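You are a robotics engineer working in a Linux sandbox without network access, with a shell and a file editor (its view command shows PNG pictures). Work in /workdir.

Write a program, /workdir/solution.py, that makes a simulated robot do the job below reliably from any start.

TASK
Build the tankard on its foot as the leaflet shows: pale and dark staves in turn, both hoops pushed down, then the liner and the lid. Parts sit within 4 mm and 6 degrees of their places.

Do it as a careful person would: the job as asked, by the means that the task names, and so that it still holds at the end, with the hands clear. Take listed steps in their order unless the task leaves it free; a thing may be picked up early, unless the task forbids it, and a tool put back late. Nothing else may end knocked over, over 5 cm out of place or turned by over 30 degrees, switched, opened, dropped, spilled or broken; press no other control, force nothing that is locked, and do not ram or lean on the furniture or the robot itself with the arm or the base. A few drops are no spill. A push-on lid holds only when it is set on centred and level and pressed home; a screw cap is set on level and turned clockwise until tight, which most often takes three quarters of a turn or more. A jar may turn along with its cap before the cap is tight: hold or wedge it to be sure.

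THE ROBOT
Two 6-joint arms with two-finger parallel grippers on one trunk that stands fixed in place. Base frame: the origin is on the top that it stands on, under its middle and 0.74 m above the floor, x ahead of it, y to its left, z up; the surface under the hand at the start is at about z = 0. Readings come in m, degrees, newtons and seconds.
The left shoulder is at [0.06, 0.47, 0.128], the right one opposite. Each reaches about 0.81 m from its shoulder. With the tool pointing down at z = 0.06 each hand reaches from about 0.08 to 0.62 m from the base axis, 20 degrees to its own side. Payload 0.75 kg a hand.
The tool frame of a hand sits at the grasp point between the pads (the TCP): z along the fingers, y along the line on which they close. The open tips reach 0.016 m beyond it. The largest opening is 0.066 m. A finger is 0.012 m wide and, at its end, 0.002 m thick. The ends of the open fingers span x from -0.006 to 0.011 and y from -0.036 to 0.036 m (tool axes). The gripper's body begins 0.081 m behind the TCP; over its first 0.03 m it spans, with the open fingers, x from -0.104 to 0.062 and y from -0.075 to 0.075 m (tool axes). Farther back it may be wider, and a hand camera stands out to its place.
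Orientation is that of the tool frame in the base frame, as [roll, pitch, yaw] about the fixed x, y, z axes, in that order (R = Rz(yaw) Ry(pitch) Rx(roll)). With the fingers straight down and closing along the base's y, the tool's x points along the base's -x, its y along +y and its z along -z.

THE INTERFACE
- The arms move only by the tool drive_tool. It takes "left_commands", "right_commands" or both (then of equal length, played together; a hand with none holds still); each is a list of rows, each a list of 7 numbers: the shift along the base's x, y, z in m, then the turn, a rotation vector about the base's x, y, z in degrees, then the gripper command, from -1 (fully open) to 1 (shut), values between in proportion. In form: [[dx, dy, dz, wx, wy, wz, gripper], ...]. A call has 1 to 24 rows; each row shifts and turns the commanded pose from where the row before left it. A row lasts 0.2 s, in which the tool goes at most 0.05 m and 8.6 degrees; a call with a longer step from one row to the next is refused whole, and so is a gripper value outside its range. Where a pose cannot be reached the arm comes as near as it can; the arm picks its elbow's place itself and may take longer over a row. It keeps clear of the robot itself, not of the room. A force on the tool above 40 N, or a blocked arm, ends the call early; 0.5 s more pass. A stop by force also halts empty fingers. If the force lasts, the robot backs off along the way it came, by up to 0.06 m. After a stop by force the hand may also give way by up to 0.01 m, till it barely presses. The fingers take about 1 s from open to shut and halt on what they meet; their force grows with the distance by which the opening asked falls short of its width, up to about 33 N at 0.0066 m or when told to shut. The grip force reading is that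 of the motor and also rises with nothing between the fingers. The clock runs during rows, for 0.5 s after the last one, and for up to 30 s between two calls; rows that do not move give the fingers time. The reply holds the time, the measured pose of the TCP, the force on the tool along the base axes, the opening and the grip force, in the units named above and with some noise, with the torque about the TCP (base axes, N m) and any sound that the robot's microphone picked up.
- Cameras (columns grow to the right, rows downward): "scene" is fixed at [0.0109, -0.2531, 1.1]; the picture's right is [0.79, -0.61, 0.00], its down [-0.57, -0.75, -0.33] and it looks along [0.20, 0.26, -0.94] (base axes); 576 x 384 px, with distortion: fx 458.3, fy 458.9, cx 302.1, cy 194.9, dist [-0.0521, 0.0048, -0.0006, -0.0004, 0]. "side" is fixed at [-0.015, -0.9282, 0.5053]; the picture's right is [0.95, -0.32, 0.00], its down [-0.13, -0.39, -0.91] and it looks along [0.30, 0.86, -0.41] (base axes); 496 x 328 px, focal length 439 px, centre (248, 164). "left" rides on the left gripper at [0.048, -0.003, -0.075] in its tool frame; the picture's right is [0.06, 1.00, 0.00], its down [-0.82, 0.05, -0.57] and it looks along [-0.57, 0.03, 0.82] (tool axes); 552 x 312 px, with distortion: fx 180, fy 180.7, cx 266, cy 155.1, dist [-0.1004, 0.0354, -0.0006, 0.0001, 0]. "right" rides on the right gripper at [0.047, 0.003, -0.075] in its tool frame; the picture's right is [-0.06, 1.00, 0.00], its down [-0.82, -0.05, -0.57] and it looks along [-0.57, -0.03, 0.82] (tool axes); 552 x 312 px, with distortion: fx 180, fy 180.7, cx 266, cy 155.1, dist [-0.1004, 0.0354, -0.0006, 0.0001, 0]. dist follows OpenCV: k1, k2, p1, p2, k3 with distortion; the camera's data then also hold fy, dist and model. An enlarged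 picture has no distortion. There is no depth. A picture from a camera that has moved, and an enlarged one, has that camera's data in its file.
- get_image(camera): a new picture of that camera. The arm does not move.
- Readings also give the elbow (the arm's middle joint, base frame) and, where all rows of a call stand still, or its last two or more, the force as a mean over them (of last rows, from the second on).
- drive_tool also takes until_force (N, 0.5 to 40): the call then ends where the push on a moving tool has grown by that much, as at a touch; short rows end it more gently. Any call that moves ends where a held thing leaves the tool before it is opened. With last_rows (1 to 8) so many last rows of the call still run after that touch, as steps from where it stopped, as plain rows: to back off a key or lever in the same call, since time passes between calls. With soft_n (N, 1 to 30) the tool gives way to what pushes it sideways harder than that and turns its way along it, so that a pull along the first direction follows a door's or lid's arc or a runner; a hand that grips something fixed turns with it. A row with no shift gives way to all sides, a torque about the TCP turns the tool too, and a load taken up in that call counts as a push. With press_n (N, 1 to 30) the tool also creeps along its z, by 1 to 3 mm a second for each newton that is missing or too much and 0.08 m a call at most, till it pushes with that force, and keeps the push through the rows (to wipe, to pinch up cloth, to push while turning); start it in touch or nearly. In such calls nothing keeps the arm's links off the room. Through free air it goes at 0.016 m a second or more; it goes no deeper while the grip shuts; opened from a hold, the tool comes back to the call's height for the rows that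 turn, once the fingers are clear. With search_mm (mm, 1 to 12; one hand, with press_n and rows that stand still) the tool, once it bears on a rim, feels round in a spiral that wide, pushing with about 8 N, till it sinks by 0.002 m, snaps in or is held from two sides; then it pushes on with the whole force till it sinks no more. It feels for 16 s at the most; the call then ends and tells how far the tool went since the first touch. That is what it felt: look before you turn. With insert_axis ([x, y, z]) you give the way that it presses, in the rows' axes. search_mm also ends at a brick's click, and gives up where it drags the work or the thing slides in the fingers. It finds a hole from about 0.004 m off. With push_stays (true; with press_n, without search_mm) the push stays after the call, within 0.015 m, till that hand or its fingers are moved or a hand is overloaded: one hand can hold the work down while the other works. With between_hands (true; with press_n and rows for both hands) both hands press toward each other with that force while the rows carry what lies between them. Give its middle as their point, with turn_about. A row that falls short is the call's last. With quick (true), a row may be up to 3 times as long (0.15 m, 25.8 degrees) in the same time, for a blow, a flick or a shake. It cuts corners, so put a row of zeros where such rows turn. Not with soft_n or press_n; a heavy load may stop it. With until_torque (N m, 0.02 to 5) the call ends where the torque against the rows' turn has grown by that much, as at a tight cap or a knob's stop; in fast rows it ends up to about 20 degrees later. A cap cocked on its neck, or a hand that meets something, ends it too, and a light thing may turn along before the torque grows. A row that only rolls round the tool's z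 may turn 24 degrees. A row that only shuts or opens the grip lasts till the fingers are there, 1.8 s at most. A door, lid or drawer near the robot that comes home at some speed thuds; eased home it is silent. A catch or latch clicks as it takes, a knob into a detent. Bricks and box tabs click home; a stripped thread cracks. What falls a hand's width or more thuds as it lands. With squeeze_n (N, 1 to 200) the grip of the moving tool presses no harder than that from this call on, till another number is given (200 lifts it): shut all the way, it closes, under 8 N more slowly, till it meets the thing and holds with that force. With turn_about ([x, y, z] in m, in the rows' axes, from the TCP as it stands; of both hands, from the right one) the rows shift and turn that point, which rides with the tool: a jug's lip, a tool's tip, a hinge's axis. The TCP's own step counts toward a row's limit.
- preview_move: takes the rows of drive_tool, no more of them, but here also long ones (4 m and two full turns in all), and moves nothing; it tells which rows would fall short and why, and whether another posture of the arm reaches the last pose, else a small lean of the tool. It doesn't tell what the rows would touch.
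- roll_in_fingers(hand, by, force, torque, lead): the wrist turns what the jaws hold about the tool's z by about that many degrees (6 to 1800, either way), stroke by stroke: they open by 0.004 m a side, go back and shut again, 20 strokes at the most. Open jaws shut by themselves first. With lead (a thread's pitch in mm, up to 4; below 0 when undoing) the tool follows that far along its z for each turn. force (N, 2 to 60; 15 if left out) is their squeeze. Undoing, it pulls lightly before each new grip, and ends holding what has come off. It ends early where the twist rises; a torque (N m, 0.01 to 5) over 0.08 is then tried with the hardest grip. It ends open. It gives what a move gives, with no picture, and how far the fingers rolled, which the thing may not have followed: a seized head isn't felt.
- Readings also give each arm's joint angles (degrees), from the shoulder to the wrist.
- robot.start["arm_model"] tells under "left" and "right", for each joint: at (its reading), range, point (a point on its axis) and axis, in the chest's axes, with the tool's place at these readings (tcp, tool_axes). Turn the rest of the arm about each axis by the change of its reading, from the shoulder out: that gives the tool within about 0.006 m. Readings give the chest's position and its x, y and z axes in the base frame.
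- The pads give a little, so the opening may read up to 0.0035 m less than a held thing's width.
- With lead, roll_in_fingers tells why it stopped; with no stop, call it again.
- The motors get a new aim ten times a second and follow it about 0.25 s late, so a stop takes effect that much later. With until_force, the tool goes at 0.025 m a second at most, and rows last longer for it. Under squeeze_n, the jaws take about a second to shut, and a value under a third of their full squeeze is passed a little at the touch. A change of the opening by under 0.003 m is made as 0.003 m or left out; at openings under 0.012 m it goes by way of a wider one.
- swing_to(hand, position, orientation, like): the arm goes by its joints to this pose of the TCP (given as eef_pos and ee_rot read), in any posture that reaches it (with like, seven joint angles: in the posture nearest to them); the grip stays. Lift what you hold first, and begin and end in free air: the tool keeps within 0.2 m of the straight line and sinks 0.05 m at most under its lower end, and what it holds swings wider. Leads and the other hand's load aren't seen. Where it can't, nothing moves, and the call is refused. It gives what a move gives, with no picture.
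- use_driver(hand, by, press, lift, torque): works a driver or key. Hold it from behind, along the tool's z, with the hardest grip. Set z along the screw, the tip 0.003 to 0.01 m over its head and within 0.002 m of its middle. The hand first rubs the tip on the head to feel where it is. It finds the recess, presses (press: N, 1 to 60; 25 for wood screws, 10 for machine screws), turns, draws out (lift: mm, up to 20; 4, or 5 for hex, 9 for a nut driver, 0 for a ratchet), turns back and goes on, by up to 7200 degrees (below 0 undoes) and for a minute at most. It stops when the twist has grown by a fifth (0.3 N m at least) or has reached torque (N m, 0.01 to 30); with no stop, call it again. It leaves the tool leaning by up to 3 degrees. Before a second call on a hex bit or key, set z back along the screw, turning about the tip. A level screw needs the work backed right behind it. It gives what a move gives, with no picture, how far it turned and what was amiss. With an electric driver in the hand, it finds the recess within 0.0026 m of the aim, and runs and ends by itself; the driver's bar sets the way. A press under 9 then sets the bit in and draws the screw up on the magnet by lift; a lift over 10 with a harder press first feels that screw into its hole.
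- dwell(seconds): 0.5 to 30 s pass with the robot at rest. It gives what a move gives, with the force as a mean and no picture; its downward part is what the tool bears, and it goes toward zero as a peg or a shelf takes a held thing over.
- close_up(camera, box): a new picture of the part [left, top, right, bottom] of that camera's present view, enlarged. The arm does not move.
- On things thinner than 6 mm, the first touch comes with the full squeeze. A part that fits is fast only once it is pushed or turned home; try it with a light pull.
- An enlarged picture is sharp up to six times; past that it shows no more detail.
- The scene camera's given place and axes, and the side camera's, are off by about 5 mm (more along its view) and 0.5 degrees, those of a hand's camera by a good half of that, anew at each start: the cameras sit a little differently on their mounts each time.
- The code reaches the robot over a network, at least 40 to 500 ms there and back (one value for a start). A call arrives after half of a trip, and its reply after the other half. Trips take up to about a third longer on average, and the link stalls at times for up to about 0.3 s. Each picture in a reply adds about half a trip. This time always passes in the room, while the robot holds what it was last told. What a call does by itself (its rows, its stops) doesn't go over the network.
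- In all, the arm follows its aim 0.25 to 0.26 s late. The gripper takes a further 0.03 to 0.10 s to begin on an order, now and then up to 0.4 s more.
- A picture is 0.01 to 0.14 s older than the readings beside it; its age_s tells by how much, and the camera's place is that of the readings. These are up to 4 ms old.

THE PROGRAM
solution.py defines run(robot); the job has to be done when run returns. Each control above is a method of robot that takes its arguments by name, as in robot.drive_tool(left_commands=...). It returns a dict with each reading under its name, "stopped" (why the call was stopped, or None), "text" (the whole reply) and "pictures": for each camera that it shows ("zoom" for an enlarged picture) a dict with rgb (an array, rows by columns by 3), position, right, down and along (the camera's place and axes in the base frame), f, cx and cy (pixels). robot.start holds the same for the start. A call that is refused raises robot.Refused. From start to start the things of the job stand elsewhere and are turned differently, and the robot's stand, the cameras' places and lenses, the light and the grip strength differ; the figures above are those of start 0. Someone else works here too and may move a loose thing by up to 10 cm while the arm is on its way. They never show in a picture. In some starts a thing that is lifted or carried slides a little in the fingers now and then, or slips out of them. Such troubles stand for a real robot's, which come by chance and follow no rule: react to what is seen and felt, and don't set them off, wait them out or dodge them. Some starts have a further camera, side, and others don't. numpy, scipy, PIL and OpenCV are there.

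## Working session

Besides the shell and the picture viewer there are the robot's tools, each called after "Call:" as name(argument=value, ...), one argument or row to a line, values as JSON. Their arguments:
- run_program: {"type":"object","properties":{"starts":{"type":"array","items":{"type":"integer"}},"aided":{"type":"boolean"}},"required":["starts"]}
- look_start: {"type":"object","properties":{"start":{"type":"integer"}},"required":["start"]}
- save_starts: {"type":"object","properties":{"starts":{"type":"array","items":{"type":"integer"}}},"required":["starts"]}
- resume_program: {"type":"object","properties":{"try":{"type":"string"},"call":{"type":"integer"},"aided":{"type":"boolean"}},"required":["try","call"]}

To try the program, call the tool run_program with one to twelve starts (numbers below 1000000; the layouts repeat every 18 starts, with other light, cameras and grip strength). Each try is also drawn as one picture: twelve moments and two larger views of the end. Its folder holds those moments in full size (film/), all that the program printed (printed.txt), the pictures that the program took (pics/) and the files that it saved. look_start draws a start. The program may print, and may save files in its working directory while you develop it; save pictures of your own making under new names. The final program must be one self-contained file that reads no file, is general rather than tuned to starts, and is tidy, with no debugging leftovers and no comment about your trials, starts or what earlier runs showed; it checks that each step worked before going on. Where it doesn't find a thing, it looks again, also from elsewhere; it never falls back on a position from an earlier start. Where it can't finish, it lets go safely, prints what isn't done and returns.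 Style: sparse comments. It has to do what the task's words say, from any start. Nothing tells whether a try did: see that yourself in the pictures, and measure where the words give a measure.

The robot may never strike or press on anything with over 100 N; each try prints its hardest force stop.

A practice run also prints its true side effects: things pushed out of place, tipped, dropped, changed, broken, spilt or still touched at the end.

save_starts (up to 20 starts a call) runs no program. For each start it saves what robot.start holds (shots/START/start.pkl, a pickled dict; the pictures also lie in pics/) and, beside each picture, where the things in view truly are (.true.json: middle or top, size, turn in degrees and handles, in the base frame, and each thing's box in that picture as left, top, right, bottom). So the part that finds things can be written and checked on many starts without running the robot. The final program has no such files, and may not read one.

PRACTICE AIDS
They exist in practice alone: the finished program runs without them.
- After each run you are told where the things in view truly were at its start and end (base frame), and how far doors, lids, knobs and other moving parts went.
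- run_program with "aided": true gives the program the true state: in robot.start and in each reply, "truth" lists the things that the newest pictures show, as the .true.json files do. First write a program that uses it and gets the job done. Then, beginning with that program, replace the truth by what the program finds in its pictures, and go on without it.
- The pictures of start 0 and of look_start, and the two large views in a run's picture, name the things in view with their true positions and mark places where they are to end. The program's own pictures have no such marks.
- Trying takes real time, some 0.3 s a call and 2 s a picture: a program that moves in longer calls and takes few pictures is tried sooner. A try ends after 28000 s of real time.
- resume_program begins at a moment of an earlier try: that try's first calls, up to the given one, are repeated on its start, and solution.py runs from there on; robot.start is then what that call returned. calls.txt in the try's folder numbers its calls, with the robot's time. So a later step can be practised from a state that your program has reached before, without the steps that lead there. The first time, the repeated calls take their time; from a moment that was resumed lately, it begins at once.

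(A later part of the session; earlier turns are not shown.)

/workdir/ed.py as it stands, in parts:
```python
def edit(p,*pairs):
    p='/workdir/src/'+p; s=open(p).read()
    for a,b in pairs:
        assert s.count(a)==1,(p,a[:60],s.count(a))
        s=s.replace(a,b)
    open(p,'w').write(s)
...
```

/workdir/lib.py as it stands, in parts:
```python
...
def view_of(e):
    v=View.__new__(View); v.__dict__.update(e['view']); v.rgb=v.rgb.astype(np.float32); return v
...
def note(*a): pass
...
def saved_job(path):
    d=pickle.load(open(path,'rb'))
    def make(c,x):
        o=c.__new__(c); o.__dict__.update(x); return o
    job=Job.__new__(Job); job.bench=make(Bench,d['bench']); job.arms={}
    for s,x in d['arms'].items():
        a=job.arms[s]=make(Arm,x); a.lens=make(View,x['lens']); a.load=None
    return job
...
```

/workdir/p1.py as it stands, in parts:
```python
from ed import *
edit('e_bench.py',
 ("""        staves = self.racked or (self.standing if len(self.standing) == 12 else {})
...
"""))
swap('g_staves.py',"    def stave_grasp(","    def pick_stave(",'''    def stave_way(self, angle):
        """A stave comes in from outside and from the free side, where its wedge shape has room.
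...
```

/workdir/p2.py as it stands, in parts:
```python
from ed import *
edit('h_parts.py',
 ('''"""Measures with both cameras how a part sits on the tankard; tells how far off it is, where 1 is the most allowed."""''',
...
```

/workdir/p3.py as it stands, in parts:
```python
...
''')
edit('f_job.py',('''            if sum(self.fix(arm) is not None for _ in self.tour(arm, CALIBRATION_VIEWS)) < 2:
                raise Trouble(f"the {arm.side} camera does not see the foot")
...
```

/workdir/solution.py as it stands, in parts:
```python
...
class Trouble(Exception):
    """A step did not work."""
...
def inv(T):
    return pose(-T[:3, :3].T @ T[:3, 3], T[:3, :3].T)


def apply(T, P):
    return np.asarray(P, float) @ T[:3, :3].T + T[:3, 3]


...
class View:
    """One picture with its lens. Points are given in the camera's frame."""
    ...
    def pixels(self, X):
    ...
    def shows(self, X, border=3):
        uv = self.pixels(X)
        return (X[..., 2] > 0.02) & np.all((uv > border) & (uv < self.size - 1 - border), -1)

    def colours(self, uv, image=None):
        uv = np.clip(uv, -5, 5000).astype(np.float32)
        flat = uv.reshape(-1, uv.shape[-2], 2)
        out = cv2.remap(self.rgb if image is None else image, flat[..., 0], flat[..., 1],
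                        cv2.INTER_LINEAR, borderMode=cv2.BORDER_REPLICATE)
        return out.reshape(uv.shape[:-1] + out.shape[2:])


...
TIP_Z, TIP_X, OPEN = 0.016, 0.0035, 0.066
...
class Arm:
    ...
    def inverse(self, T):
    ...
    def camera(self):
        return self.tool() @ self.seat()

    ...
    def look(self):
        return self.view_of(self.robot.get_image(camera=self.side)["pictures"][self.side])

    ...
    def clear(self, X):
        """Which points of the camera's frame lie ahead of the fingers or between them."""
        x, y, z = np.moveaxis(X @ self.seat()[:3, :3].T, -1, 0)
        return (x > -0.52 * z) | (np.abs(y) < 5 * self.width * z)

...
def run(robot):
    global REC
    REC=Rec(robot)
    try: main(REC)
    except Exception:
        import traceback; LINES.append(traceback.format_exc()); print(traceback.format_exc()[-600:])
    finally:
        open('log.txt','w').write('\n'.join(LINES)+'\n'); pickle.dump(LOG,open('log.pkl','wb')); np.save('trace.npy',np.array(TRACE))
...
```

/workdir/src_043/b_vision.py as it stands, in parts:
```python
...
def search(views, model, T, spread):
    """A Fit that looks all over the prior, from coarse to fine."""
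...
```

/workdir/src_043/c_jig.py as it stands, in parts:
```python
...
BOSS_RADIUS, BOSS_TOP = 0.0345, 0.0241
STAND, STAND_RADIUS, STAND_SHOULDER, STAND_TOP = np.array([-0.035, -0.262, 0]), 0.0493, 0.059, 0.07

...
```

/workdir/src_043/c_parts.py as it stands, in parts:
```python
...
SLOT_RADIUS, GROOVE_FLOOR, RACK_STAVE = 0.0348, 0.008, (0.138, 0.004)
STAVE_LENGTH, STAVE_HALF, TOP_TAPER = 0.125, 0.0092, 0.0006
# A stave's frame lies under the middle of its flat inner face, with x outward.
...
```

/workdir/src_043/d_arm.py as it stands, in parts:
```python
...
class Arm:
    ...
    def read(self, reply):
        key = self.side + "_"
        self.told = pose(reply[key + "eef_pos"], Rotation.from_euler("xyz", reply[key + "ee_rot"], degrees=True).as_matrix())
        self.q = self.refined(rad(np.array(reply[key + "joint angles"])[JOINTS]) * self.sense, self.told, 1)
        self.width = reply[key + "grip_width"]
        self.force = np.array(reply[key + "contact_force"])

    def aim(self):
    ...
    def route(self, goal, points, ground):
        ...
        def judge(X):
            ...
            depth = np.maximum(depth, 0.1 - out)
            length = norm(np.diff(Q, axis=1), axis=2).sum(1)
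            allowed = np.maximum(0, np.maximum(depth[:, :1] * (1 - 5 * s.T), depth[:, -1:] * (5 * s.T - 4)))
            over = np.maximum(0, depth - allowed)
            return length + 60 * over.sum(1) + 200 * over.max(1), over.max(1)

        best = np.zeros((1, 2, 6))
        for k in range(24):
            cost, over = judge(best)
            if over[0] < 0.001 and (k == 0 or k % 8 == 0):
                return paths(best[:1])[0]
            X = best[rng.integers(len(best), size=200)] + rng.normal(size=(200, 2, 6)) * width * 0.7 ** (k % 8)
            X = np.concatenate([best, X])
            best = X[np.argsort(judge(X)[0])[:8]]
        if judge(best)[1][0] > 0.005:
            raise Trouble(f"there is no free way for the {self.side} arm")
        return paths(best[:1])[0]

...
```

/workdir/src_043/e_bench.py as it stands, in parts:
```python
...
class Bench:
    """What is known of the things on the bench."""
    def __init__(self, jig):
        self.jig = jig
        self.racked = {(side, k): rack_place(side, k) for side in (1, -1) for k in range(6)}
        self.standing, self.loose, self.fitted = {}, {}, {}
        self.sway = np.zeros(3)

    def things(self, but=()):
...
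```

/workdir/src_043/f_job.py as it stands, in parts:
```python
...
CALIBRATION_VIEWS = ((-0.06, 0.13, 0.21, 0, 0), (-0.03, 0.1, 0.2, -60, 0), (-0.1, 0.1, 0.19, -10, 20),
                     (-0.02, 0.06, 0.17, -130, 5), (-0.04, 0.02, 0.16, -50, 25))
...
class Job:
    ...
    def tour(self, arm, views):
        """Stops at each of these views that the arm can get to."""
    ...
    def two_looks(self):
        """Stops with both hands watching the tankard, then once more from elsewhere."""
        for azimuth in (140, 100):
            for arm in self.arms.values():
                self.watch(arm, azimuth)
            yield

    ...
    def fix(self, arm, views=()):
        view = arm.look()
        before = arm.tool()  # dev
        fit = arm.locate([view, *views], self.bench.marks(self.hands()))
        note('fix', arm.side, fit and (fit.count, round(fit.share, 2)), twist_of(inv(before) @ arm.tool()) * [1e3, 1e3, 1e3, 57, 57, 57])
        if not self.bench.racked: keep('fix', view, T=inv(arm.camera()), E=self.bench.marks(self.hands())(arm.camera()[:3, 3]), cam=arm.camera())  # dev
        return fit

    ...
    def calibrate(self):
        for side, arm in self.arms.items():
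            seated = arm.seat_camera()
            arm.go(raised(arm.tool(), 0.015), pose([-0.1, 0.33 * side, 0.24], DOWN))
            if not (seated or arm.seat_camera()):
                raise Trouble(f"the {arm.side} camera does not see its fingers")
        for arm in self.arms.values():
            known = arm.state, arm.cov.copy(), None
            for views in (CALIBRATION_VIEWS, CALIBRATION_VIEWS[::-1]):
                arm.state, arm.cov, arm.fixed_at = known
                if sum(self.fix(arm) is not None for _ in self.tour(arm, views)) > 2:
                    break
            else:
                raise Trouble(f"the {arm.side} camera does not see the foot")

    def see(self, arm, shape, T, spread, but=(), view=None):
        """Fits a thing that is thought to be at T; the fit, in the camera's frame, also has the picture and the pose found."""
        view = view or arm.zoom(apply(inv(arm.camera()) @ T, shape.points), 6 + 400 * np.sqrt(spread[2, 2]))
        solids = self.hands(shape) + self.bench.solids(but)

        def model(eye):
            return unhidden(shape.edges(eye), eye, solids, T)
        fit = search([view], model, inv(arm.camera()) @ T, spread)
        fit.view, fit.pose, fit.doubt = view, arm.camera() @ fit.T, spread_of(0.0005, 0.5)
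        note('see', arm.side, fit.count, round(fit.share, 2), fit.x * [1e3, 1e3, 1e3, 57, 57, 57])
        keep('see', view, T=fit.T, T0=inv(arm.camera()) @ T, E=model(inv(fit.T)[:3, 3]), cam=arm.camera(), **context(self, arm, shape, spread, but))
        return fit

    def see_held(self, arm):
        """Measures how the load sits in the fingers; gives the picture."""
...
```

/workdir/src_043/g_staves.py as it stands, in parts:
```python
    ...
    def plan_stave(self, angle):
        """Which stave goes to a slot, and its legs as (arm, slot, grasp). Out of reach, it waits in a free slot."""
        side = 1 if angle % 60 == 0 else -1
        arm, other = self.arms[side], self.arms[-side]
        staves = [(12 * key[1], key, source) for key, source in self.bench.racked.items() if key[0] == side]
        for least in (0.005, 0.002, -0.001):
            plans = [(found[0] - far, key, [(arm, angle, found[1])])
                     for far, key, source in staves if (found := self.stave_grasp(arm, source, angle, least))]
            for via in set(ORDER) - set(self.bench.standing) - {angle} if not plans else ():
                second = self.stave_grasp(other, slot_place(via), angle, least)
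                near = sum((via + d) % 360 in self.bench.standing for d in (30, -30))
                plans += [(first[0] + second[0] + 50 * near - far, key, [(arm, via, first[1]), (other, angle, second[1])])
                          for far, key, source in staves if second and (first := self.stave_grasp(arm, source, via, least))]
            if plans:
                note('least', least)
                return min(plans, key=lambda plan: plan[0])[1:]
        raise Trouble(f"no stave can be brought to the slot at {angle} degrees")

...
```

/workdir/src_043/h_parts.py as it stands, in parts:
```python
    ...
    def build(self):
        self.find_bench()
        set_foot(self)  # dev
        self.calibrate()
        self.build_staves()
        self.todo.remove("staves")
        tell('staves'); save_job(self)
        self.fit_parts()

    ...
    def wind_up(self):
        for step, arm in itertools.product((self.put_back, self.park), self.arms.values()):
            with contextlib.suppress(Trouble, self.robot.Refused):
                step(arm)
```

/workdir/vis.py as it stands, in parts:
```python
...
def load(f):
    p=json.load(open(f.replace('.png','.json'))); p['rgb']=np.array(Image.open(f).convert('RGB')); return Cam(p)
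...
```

```bash
cd /workdir; python3 - <<'E'
import glob,re,numpy as np
for d in sorted(glob.glob('runs/028_*')+glob.glob('runs/037_*')+glob.glob('runs/043_*')):
    L=open(d+'/log.txt').read().split('\n')
    ins=[[float(x) for x in re.findall(r'-?\d+\.?\d*',l.split('hoop')[1])] for l in L if 'INSPECT handle' in l]
    tr=[re.search(r'handle \[([^\]]*)\] (\d+)',l) for l in L if 'TRUTH handle' in l]
    push=[l.split()[4:7] for l in L if 'PUSH handle' in l]
    if ins: print(d[5:8],d.split('start')[1],' '.join(f'{np.hypot(i[4],i[5]):.1f}/{t.group(2)}' for i,t in zip(ins,tr) if t),' last',ins[-1][1:4],[p[0][0]+p[2][:-3] for p in push])
E
```

```text
028 52 3.0/3 3.9/4 4.0/4 4.1/4  last [-0.41, -1.98, -0.07] ['l90']
028 53 3.3/3 2.8/3 3.2/3 3.3/3  last [-0.31, -0.72, 2.82] ['l105']
028 55 3.3/3 2.7/3 4.1/4 4.1/4  last [1.98, -2.52, -0.44] ['l87']
028 56 3.7/4 2.7/3 3.6/4 3.7/4  last [-0.03, -2.66, -0.56] ['l105']
028 57 4.0/4 3.6/4 4.9/5 4.6/5  last [2.4, -2.16, 0.14] ['l135']
028 60 2.0/2 3.3/3 3.2/3 3.3/3  last [-0.63, -2.46, -0.02] ['l59']
028 63 3.0/3 2.5/2 2.6/3 2.8/3  last [0.21, -0.43, 2.41] ['l89']
028 66 4.4/5 3.1/3 4.0/4 4.2/4  last [-0.57, -2.41, -0.31] ['l90']
028 67 3.8/4 2.9/3  last [0.04, -2.75, -0.31] ['l74']
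028 69 2.0/2 1.3/1 2.1/2 2.0/2  last [0.49, -0.7, 1.86] ['l73']
037 81 3.9/4 2.8/3 4.3/4 4.6/4  last [-1.76, -2.36, -0.08] ['l76']
037 83 4.3/4 2.7/3 3.7/4 3.8/4  last [-0.77, -1.77, -0.41] ['l90']
037 84 4.5/5 2.7/3 3.8/4 3.8/4  last [-0.53, -2.36, -0.74] ['l89']
037 85 3.0/3 2.4/2 2.9/3 3.2/3  last [-2.48, -0.4, -0.04] ['l105']
037 86 4.0/4 4.0/4 4.4/4 4.2/4  last [0.36, -2.58, -0.18] ['l121']
037 87 4.4/4 2.4/2 4.0/4 4.0/4  last [-0.28, -2.88, -0.1] ['l58']
037 88 4.5/4 1.8/2 3.3/3 3.3/3  last [1.2, -1.72, 0.4] ['l90']
037 90 3.8/4 3.2/3 4.5/5 4.5/5  last [2.23, -2.59, -0.39] ['l118']
037 91 4.0/4 1.9/2 4.1/4 4.1/4  last [2.3, -1.93, 0.52] ['l102']
037 92 4.5/5 2.6/3 4.5/4 4.6/5  last [-0.06, -2.28, -0.08] ['l107']
043 100 4.3/4 3.4/3 4.5/5 4.5/5  last [0.58, -3.3, -0.03] ['l121']
043 103 3.9/4 3.3/3 3.3/3 3.3/3  last [0.22, -2.17, -0.89] ['l105']
043 104 4.5/5 3.5/4 4.5/5 4.5/5  last [2.06, -2.41, 0.26] ['r-177']
043 107 4.2/4 3.4/3 4.3/4 4.5/4  last [-1.05, -2.44, -0.25] ['l90']
043 82 2.8/3 2.0/2 2.2/2 2.2/2  last [0.18, -1.07, 1.89] ['l103']
043 89 4.6/5 3.9/4 4.5/5 4.4/5  last [0.37, -2.03, 0.05] ['l105']
043 93 4.7/5 4.4/5 4.5/5 4.5/5  last [1.1, -1.78, -0.18] ['l88']
043 94 4.0/4 3.4/3 4.3/4 4.4/4  last [-0.79, -2.88, -0.31] ['l91']
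043 95 3.7/4 4.0/4 4.3/4 4.3/4  last [0.1, -3.03, -0.65] ['l104']
043 96 5.7/6 3.3/3 4.1/4 4.4/4  last [-1.28, -2.69, -0.48] ['l59']
043 97 3.8/4 3.9/4 4.7/5 4.4/5  last [2.26, -2.02, -0.18] ['l135']
043 98 3.8/4 2.8/3 4.2/4 4.3/4  last [-0.79, -2.85, -0.36] ['l74']
```

```bash
cd /workdir; export OMP_NUM_THREADS=1
python3 - <<'E'
from ed import *
edit('f_job.py',
("""                raise Trouble(f"the {arm.side} camera does not see the foot")
""","""                raise Trouble(f"the {arm.side} camera does not see the foot")

    def tell_woods(self):
        \"\"\"Finds which rack holds the pale staves.\"\"\"
        arm, shades = self.arms[-1], {1: [], -1: []}
        for _ in itertools.chain([None], self.tour(arm, CALIBRATION_VIEWS)):
            view = arm.look()
            for (side, _), T in self.bench.racked.items():
                X = apply(inv(arm.camera()) @ T, [[0.005, 0, z] for z in (0.06, 0.08, 0.1, 0.12)])
                shades[side] += list(view.colours(view.pixels(X))[view.shows(X) & arm.clear(X), 1])
            if min(map(len, shades.values())) > 5:
                self.bench.pale = max(shades, key=lambda side: np.median(shades[side]))
                note('WOODS', self.bench.pale, [(len(s), np.median(s)) for s in shades.values()])
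                return
        raise Trouble("the staves were not found")
"""))
edit('g_staves.py',("side = 1 if angle % 60 == 0 else -1","side = self.bench.pale * (1 if angle % 60 == 0 else -1)"))
edit('e_bench.py',("        self.sway = np.zeros(3)\n","        self.pale, self.sway = None, np.zeros(3)\n"))
edit('h_parts.py',("        self.calibrate()\n","        self.calibrate()\n        self.tell_woods()\n"))
E
cat > t43.py <<'E'
from lib import *
# shades of racked staves in the right camera's calibration pictures, from the first saved job's calibration
for d in sorted(glob.glob('runs/043_*')):
    job=saved_job(d+'/job.pkl'); a=job.arms[-1]; B=Bench(job.bench.jig); a.width=OPEN; out=[]
    t=np.load(d+'/trace.npy')
    fs=[f for f in sorted(glob.glob(d+'/pics/0[0-3]?_right.json'))][2:7]
    for f in fs:
        p=json.load(open(f)); p['rgb']=np.array(Image.open(f[:-4]+'png').convert('RGB'))
        a.q=a.inverse(View(p).told@inv(a.mount)); view=a.view_of(p); sh={1:[],-1:[]}
        for (side,_),T in B.racked.items():
            X=apply(inv(a.camera())@T,[[0.005,0,z] for z in (0.06,0.08,0.1,0.12)])
            sh[side]+=list(view.colours(view.pixels(X))[view.shows(X)&a.clear(X),1])
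        out.append('/'.join(f'{len(s)}:{np.median(s) if s else 0:.0f}' for s in sh.values()))
    print(d[-8:],*out)
E
python3 t43.py
```

```text
start100 2:157/24:105 8:117/19:102 7:153/17:62 0:0/8:80 15:133/3:35
start103 4:148/24:118 9:138/19:117 7:171/15:41 0:0/8:86 14:143/3:35
start104 4:166/24:118 9:121/19:101 7:165/16:49 0:0/8:77 15:141/5:37
start107 5:199/24:105 9:153/19:112 5:197/15:50 0:0/8:104 13:164/5:38
_start82 3:209/24:124 9:144/19:128 7:200/15:52 0:0/8:95 15:153/3:39
_start89 4:216/24:148 8:171/19:139 5:225/17:81 1:225/8:105 14:188/4:46
_start93 3:177/24:97 10:142/19:102 7:180/15:47 0:0/8:98 15:155/3:42
_start94 2:169/24:111 8:142/19:126 7:173/16:56 1:179/8:85 14:143/4:34
_start95 3:195/24:87 8:156/18:136 5:204/15:50 0:0/8:99 13:154/4:37
_start96 4:181/24:97 9:142/20:119 7:183/15:48 0:0/8:93 15:145/4:40
_start97 4:183/24:102 8:150/19:135 7:192/16:56 0:0/8:90 15:153/3:44
_start98 5:172/24:118 9:138/19:110 8:197/15:61 0:0/8:90 14:150/4:36
```

```bash
cd /workdir; export OMP_NUM_THREADS=1; python3 - <<'E'
from ed import *
s=open('src/f_job.py').read()
a=s.index("        for arm in self.arms.values():\n            known = arm.state"); b=s.index("    def see(self, arm, shape")
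s=s[:a]+'''        shades = []
        for arm in self.arms.values():
            known = arm.state, arm.cov.copy(), None
            for views in (CALIBRATION_VIEWS, CALIBRATION_VIEWS[::-1]):
                arm.state, arm.cov, arm.fixed_at = known
                seen = [self.stave_shades(arm) for _ in self.tour(arm, views) if self.fix(arm)]
                if len(seen) > 2:
                    break
            else:
                raise Trouble(f"the {arm.side} camera does not see the foot")
            shades += itertools.chain(*seen)
        self.bench.pale = max((1, -1), key=lambda side: np.percentile([shade for rack, shade in shades if rack == side], 25))
        note('WOODS', self.bench.pale, [np.percentile([shade for rack, shade in shades if rack == side], 25) for side in (1, -1)])

    def stave_shades(self, arm):
        """How bright the staves in the two racks look from here, as (rack, brightness)."""
        view, shades = arm.look(), []
        for (rack, _), T in self.bench.racked.items():
            X = apply(inv(arm.camera()) @ T, [[0.005, 0, z] for z in (0.06, 0.08, 0.1, 0.12)])
            shades += [(rack, shade) for shade in view.colours(view.pixels(X))[view.shows(X) & arm.clear(X), 1]]
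        return shades

'''+s[b:]
open('src/f_job.py','w').write(s)
edit('h_parts.py',("        self.tell_woods()\n",""))
E
cat > run.txt <<'E'


def run(robot):
    job = Job(robot)
    try:
        job.build()
    except Exception as trouble:
        print(f"Stopped: {trouble}")
    if job.bench:
        job.wind_up()
    print("Not done: " + ", ".join(job.todo) if job.todo else "The tankard is built.")
E
cat > fin.py <<'E'
"""final build: src without the dev lines, plus run()"""
import ast,glob,re,collections
lines=''.join(open(f).read() for f in sorted(glob.glob('/workdir/src/*.py'))).split('\n')
dev=re.compile(r"\b(note|keep|tell|versus|save_job)\(|# dev$")
text='\n'.join(l for l in lines if not dev.search(l))+open('/workdir/run.txt').read()
tree=ast.parse(text); open('/workdir/solution.py','w').write(text)
words=collections.Counter(re.findall(r'[A-Za-z_]\w*',text))
defs=set()
for n in ast.walk(tree):
    if isinstance(n,(ast.FunctionDef,ast.ClassDef)): defs.add(n.name)
    elif isinstance(n,ast.Name) and isinstance(n.ctx,ast.Store): defs.add(n.id)
    elif isinstance(n,ast.Attribute) and isinstance(n.ctx,ast.Store): defs.add(n.attr)
print('used once:',sorted(d for d in defs if words[d]==1))
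loads={n.attr for n in ast.walk(tree) if isinstance(n,ast.Attribute) and isinstance(n.ctx,ast.Load)}
print('attrs never read:',{n.attr for n in ast.walk(tree) if isinstance(n,ast.Attribute) and isinstance(n.ctx,ast.Store)}-loads)
for f in ast.walk(tree):
    if isinstance(f,ast.FunctionDef):
        st={n.id for n in ast.walk(f) if isinstance(n,ast.Name) and isinstance(n.ctx,ast.Store)}|{a.arg for a in f.args.args}
        ld={n.id for n in ast.walk(f) if isinstance(n,ast.Name) and isinstance(n.ctx,ast.Load)}
        if st-ld-{'_','self'}: print('unused in',f.name,st-ld-{'_','self'})
import builtins
known=defs|set(dir(builtins))|{a.arg for n in ast.walk(tree) if isinstance(n,ast.arguments) for a in n.args+[x for x in (n.vararg,n.kwarg) if x]+n.kwonlyargs}|{(a.asname or a.name) for n in ast.walk(tree) if isinstance(n,(ast.Import,ast.ImportFrom)) for a in n.names}|{n.name for n in ast.walk(tree) if isinstance(n,ast.ExceptHandler)}
print('undefined:',{n.id for n in ast.walk(tree) if isinstance(n,ast.Name)}-known)
print(text.count('\n'),'lines; longest',max(map(len,text.split('\n'))),'; over 140:',sum(len(l)>140 for l in text.split('\n')))
E
python3 fin.py; grep -n "note(\|keep(\|tell(" src/*.py | grep -v "^[^:]*:[0-9]*: *\(note\|keep\|tell\)(" | cut -c1-150
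```

```text
used once: ['STAND_SHOULDER', 'STAVE_HALF', 'force']
attrs never read: {'force'}
unused in finger_edges {'eye'}
unused in route {'cost'}
undefined: set()
1894 lines; longest 157 ; over 140: 4
src/d_arm.py:388:        if np.abs(Q - np.linspace(Q[0], Q[-1], len(Q))).max() > rad(20): note('DETOUR', self.side, deg(np.abs(Q - np.linspace(Q[0], Q
src/f_job.py:102:        if not self.bench.racked: keep('fix', view, T=inv(arm.camera()), E=self.bench.marks(self.hands())(arm.camera()[:3, 3]), cam=a
src/f_job.py:244:            if watcher: note('sway', at_rest * 1e3, change * 1e3)
```

```bash
cd /workdir; export OMP_NUM_THREADS=1; python3 - <<'E'
from ed import *
edit('c_jig.py',("STAND, STAND_RADIUS, STAND_SHOULDER, STAND_TOP = np.array([-0.035, -0.262, 0]), 0.0493, 0.059, 0.07","STAND, STAND_RADIUS, STAND_TOP = np.array([-0.035, -0.262, 0]), 0.0493, 0.07"))
edit('c_parts.py',("STAVE_LENGTH, STAVE_HALF, TOP_TAPER = 0.125, 0.0092, 0.0006","STAVE_LENGTH, TOP_TAPER = 0.125, 0.0006"))
edit('d_arm.py',("""        self.force = np.array(reply[key + "contact_force"])
""","""        self.force = np.array(reply[key + "contact_force"])  # dev
"""),("""            cost, over = judge(best)
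            if over[0] < 0.001 and (k == 0 or k % 8 == 0):
""","""            if k % 8 == 0 and judge(best)[1][0] < 0.001:
"""))
E
python3 fin.py; awk 'length>132{print FILENAME":"FNR": "length}' solution.py | wc -l; awk 'length>135' solution.py | cut -c1-160; grep -n "#" solution.py | grep -v "# --" | cut -c1-150
```

```text
used once: []
attrs never read: set()
unused in finger_edges {'eye'}
undefined: set()
1892 lines; longest 157 ; over 140: 4
13
        return sum(layer(k)[channel, rim + i:i - rim, rim + j:j - rim] for i, j, k in np.round(points / cell).astype(int)) / len(points)
FLANK_GRASPS = [(abs(tilt - 35), inv(LINER_LYING) @ pinch([-0.002, 0, 0.043 + 0.005 * abs(np.sin(rad(tilt)))], 0, 90 - 90 * side, tilt * side))
                for _, step in roam(lambda steps, _: jig_scores(views[0], T @ steps), wide, rng) if fit.share < 0.55 + 0.15 * rough else ():
        views = [(abs(azimuth - best) + 300 * r + abs(tilt - 35), pinch(polar(r, rad(azimuth * arm.sign), z), 0, azimuth * arm.sign, tilt))
            fits = [(self.see(arm, part.shape, T, spread_of(shifts, turns, pose(part.shape.middle, T[:3, :3].T)), but), T) for T in guesses]
            rests = [(100 * abs(spot[0, 3]), spot @ S) for spot in spots for S in ROUND[::2]] + [(500, spot @ ROUND[12] @ LINER_LYING) for spot in spots[4:]]
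        rests = [pose(middle, rz(heading(T) + rad(a))) @ moved(HANDLE_LYING, -part.shape.middle * [1, 1, 0]) for a in (0, 180, 25, -25, 155, -155)]
            arm.go(raised(arm.tool(), 0.02), raised(moved(first, (middle - corner) * [1, 1, 0]), 0.14), step=0.012, gently=True, rest=4)
            views = [(arm, arm.zoom(apply(inv(arm.camera()), room[room[:, 2] > (name == "liner") * 0.11]))) for arm in self.arms.values()]
                                        for arm in self.arms.values() for cost, *way in self.push_poses(name, arm)), key=lambda plan: plan[0])
168:# What changes across an edge, from its inner side to its outer side.
405:# The fingertips' outline in the tool's frame.
441:# A stave's frame lies under the middle of its flat inner face, with x outward.
442:# Its three sections: thickness, from, to.
689:# The liner is wider than the fingers open. Lying, it is gripped just above its widest line.
696:# For each part: how it looks and may lie, its grasps with their costs, the turns that leave it the same,
697:# the opening before a grasp and the width in it, its place, at which height and how far it has to enter,
698:# how far it is pressed past its place, and the radius and height at which it can be pushed.
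735:        # The shape in the fingers, its pose in the tool's frame as this hand's camera and as both cameras
736:        # see it, where it was taken from and the opening at which it was gripped.
751:        # How far the command must lead each joint for it to move up, or down.
754:        # Calibration: joint offsets, sag, the camera's seat and the base's place.
862:        # The first correction is large, so it only serves as the starting point of a second one.
1080:            # The wrist keeps away from the shoulder's upright axis, where the arm cannot follow.
1123:        # Beside a block the ground falls away steeply, so depth also tells how near its side a point is.
1199:        # The leaflet leans back behind the jig; the next kit lies to the left.
1210:# The far half first. The row grows at both ends.
1212:# Poses of the left hand, mirrored for the right: x, y, z, yaw and tilt.
```

```bash
cd /workdir && ls && wc -l src/* && awk 'length>135 {print FILENAME": "FNR": "length}' src/*.py
```

```text
ba.pkl
ba.py
ba2.pkl
ba2.py
cal0.py
casts.pkl
dev_tail.py
e1.py
e10.py
e11.py
e12.py
e13.py
e14.py
e2.py
e3.py
e4.py
e5.py
e6.py
e7.py
e8.py
e9.py
ed.py
exp_head.py
fin.py
fing.py
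fr.py
fr2.py
hh.pkl
hh2.pkl
kin.py
lead.pkl
lib.py
logpics.py
mk.sh
mkr.sh
mont.py
p1.py
p2.py
p3.py
pics
run.txt
runs
sfit.py
shape.py
shots
solution.py
src
src_023
src_024
src_027
src_028
src_043
src_old
st.sh
start0
t1.py
t10.py
t11.py
t12.py
t13.py
t14.py
t15.py
t16.py
t17.py
t18.py
t19.py
t2.py
t20.py
t21.py
t22.py
t23.py
t24.py
t25.py
t26.py
t27.py
t28.py
t29.py
t3.py
t30.py
t31.py
t32.py
t33.py
t34.py
t35.py
t36.py
t37.py
t38.py
t39.py
t4.py
t40.py
t41.py
t42.py
t43.py
t5.py
t6.py
t7.py
t8.py
t9.py
v
vis.py
  109 src/a_math.py
  228 src/b_vision.py
   97 src/c_jig.py
   54 src/c_parts.py
   86 src/c_shapes.py
   79 src/c_spot.py
   65 src/c_task.py
  393 src/d_arm.py
   96 src/e_bench.py
  280 src/f_job.py
  108 src/g_staves.py
  322 src/h_parts.py
 1917 total
src/c_spot.py: 65: 136
src/c_task.py: 40: 143
src/d_arm.py: 150: 140
src/d_arm.py: 387: 189
src/f_job.py: 69: 139
src/f_job.py: 101: 137
src/f_job.py: 102: 152
src/f_job.py: 161: 148
src/f_job.py: 207: 144
src/h_parts.py: 8: 140
src/h_parts.py: 93: 157
src/h_parts.py: 121: 147
src/h_parts.py: 139: 136
src/h_parts.py: 162: 160
src/h_parts.py: 177: 138
src/h_parts.py: 219: 142
src/h_parts.py: 230: 162
```

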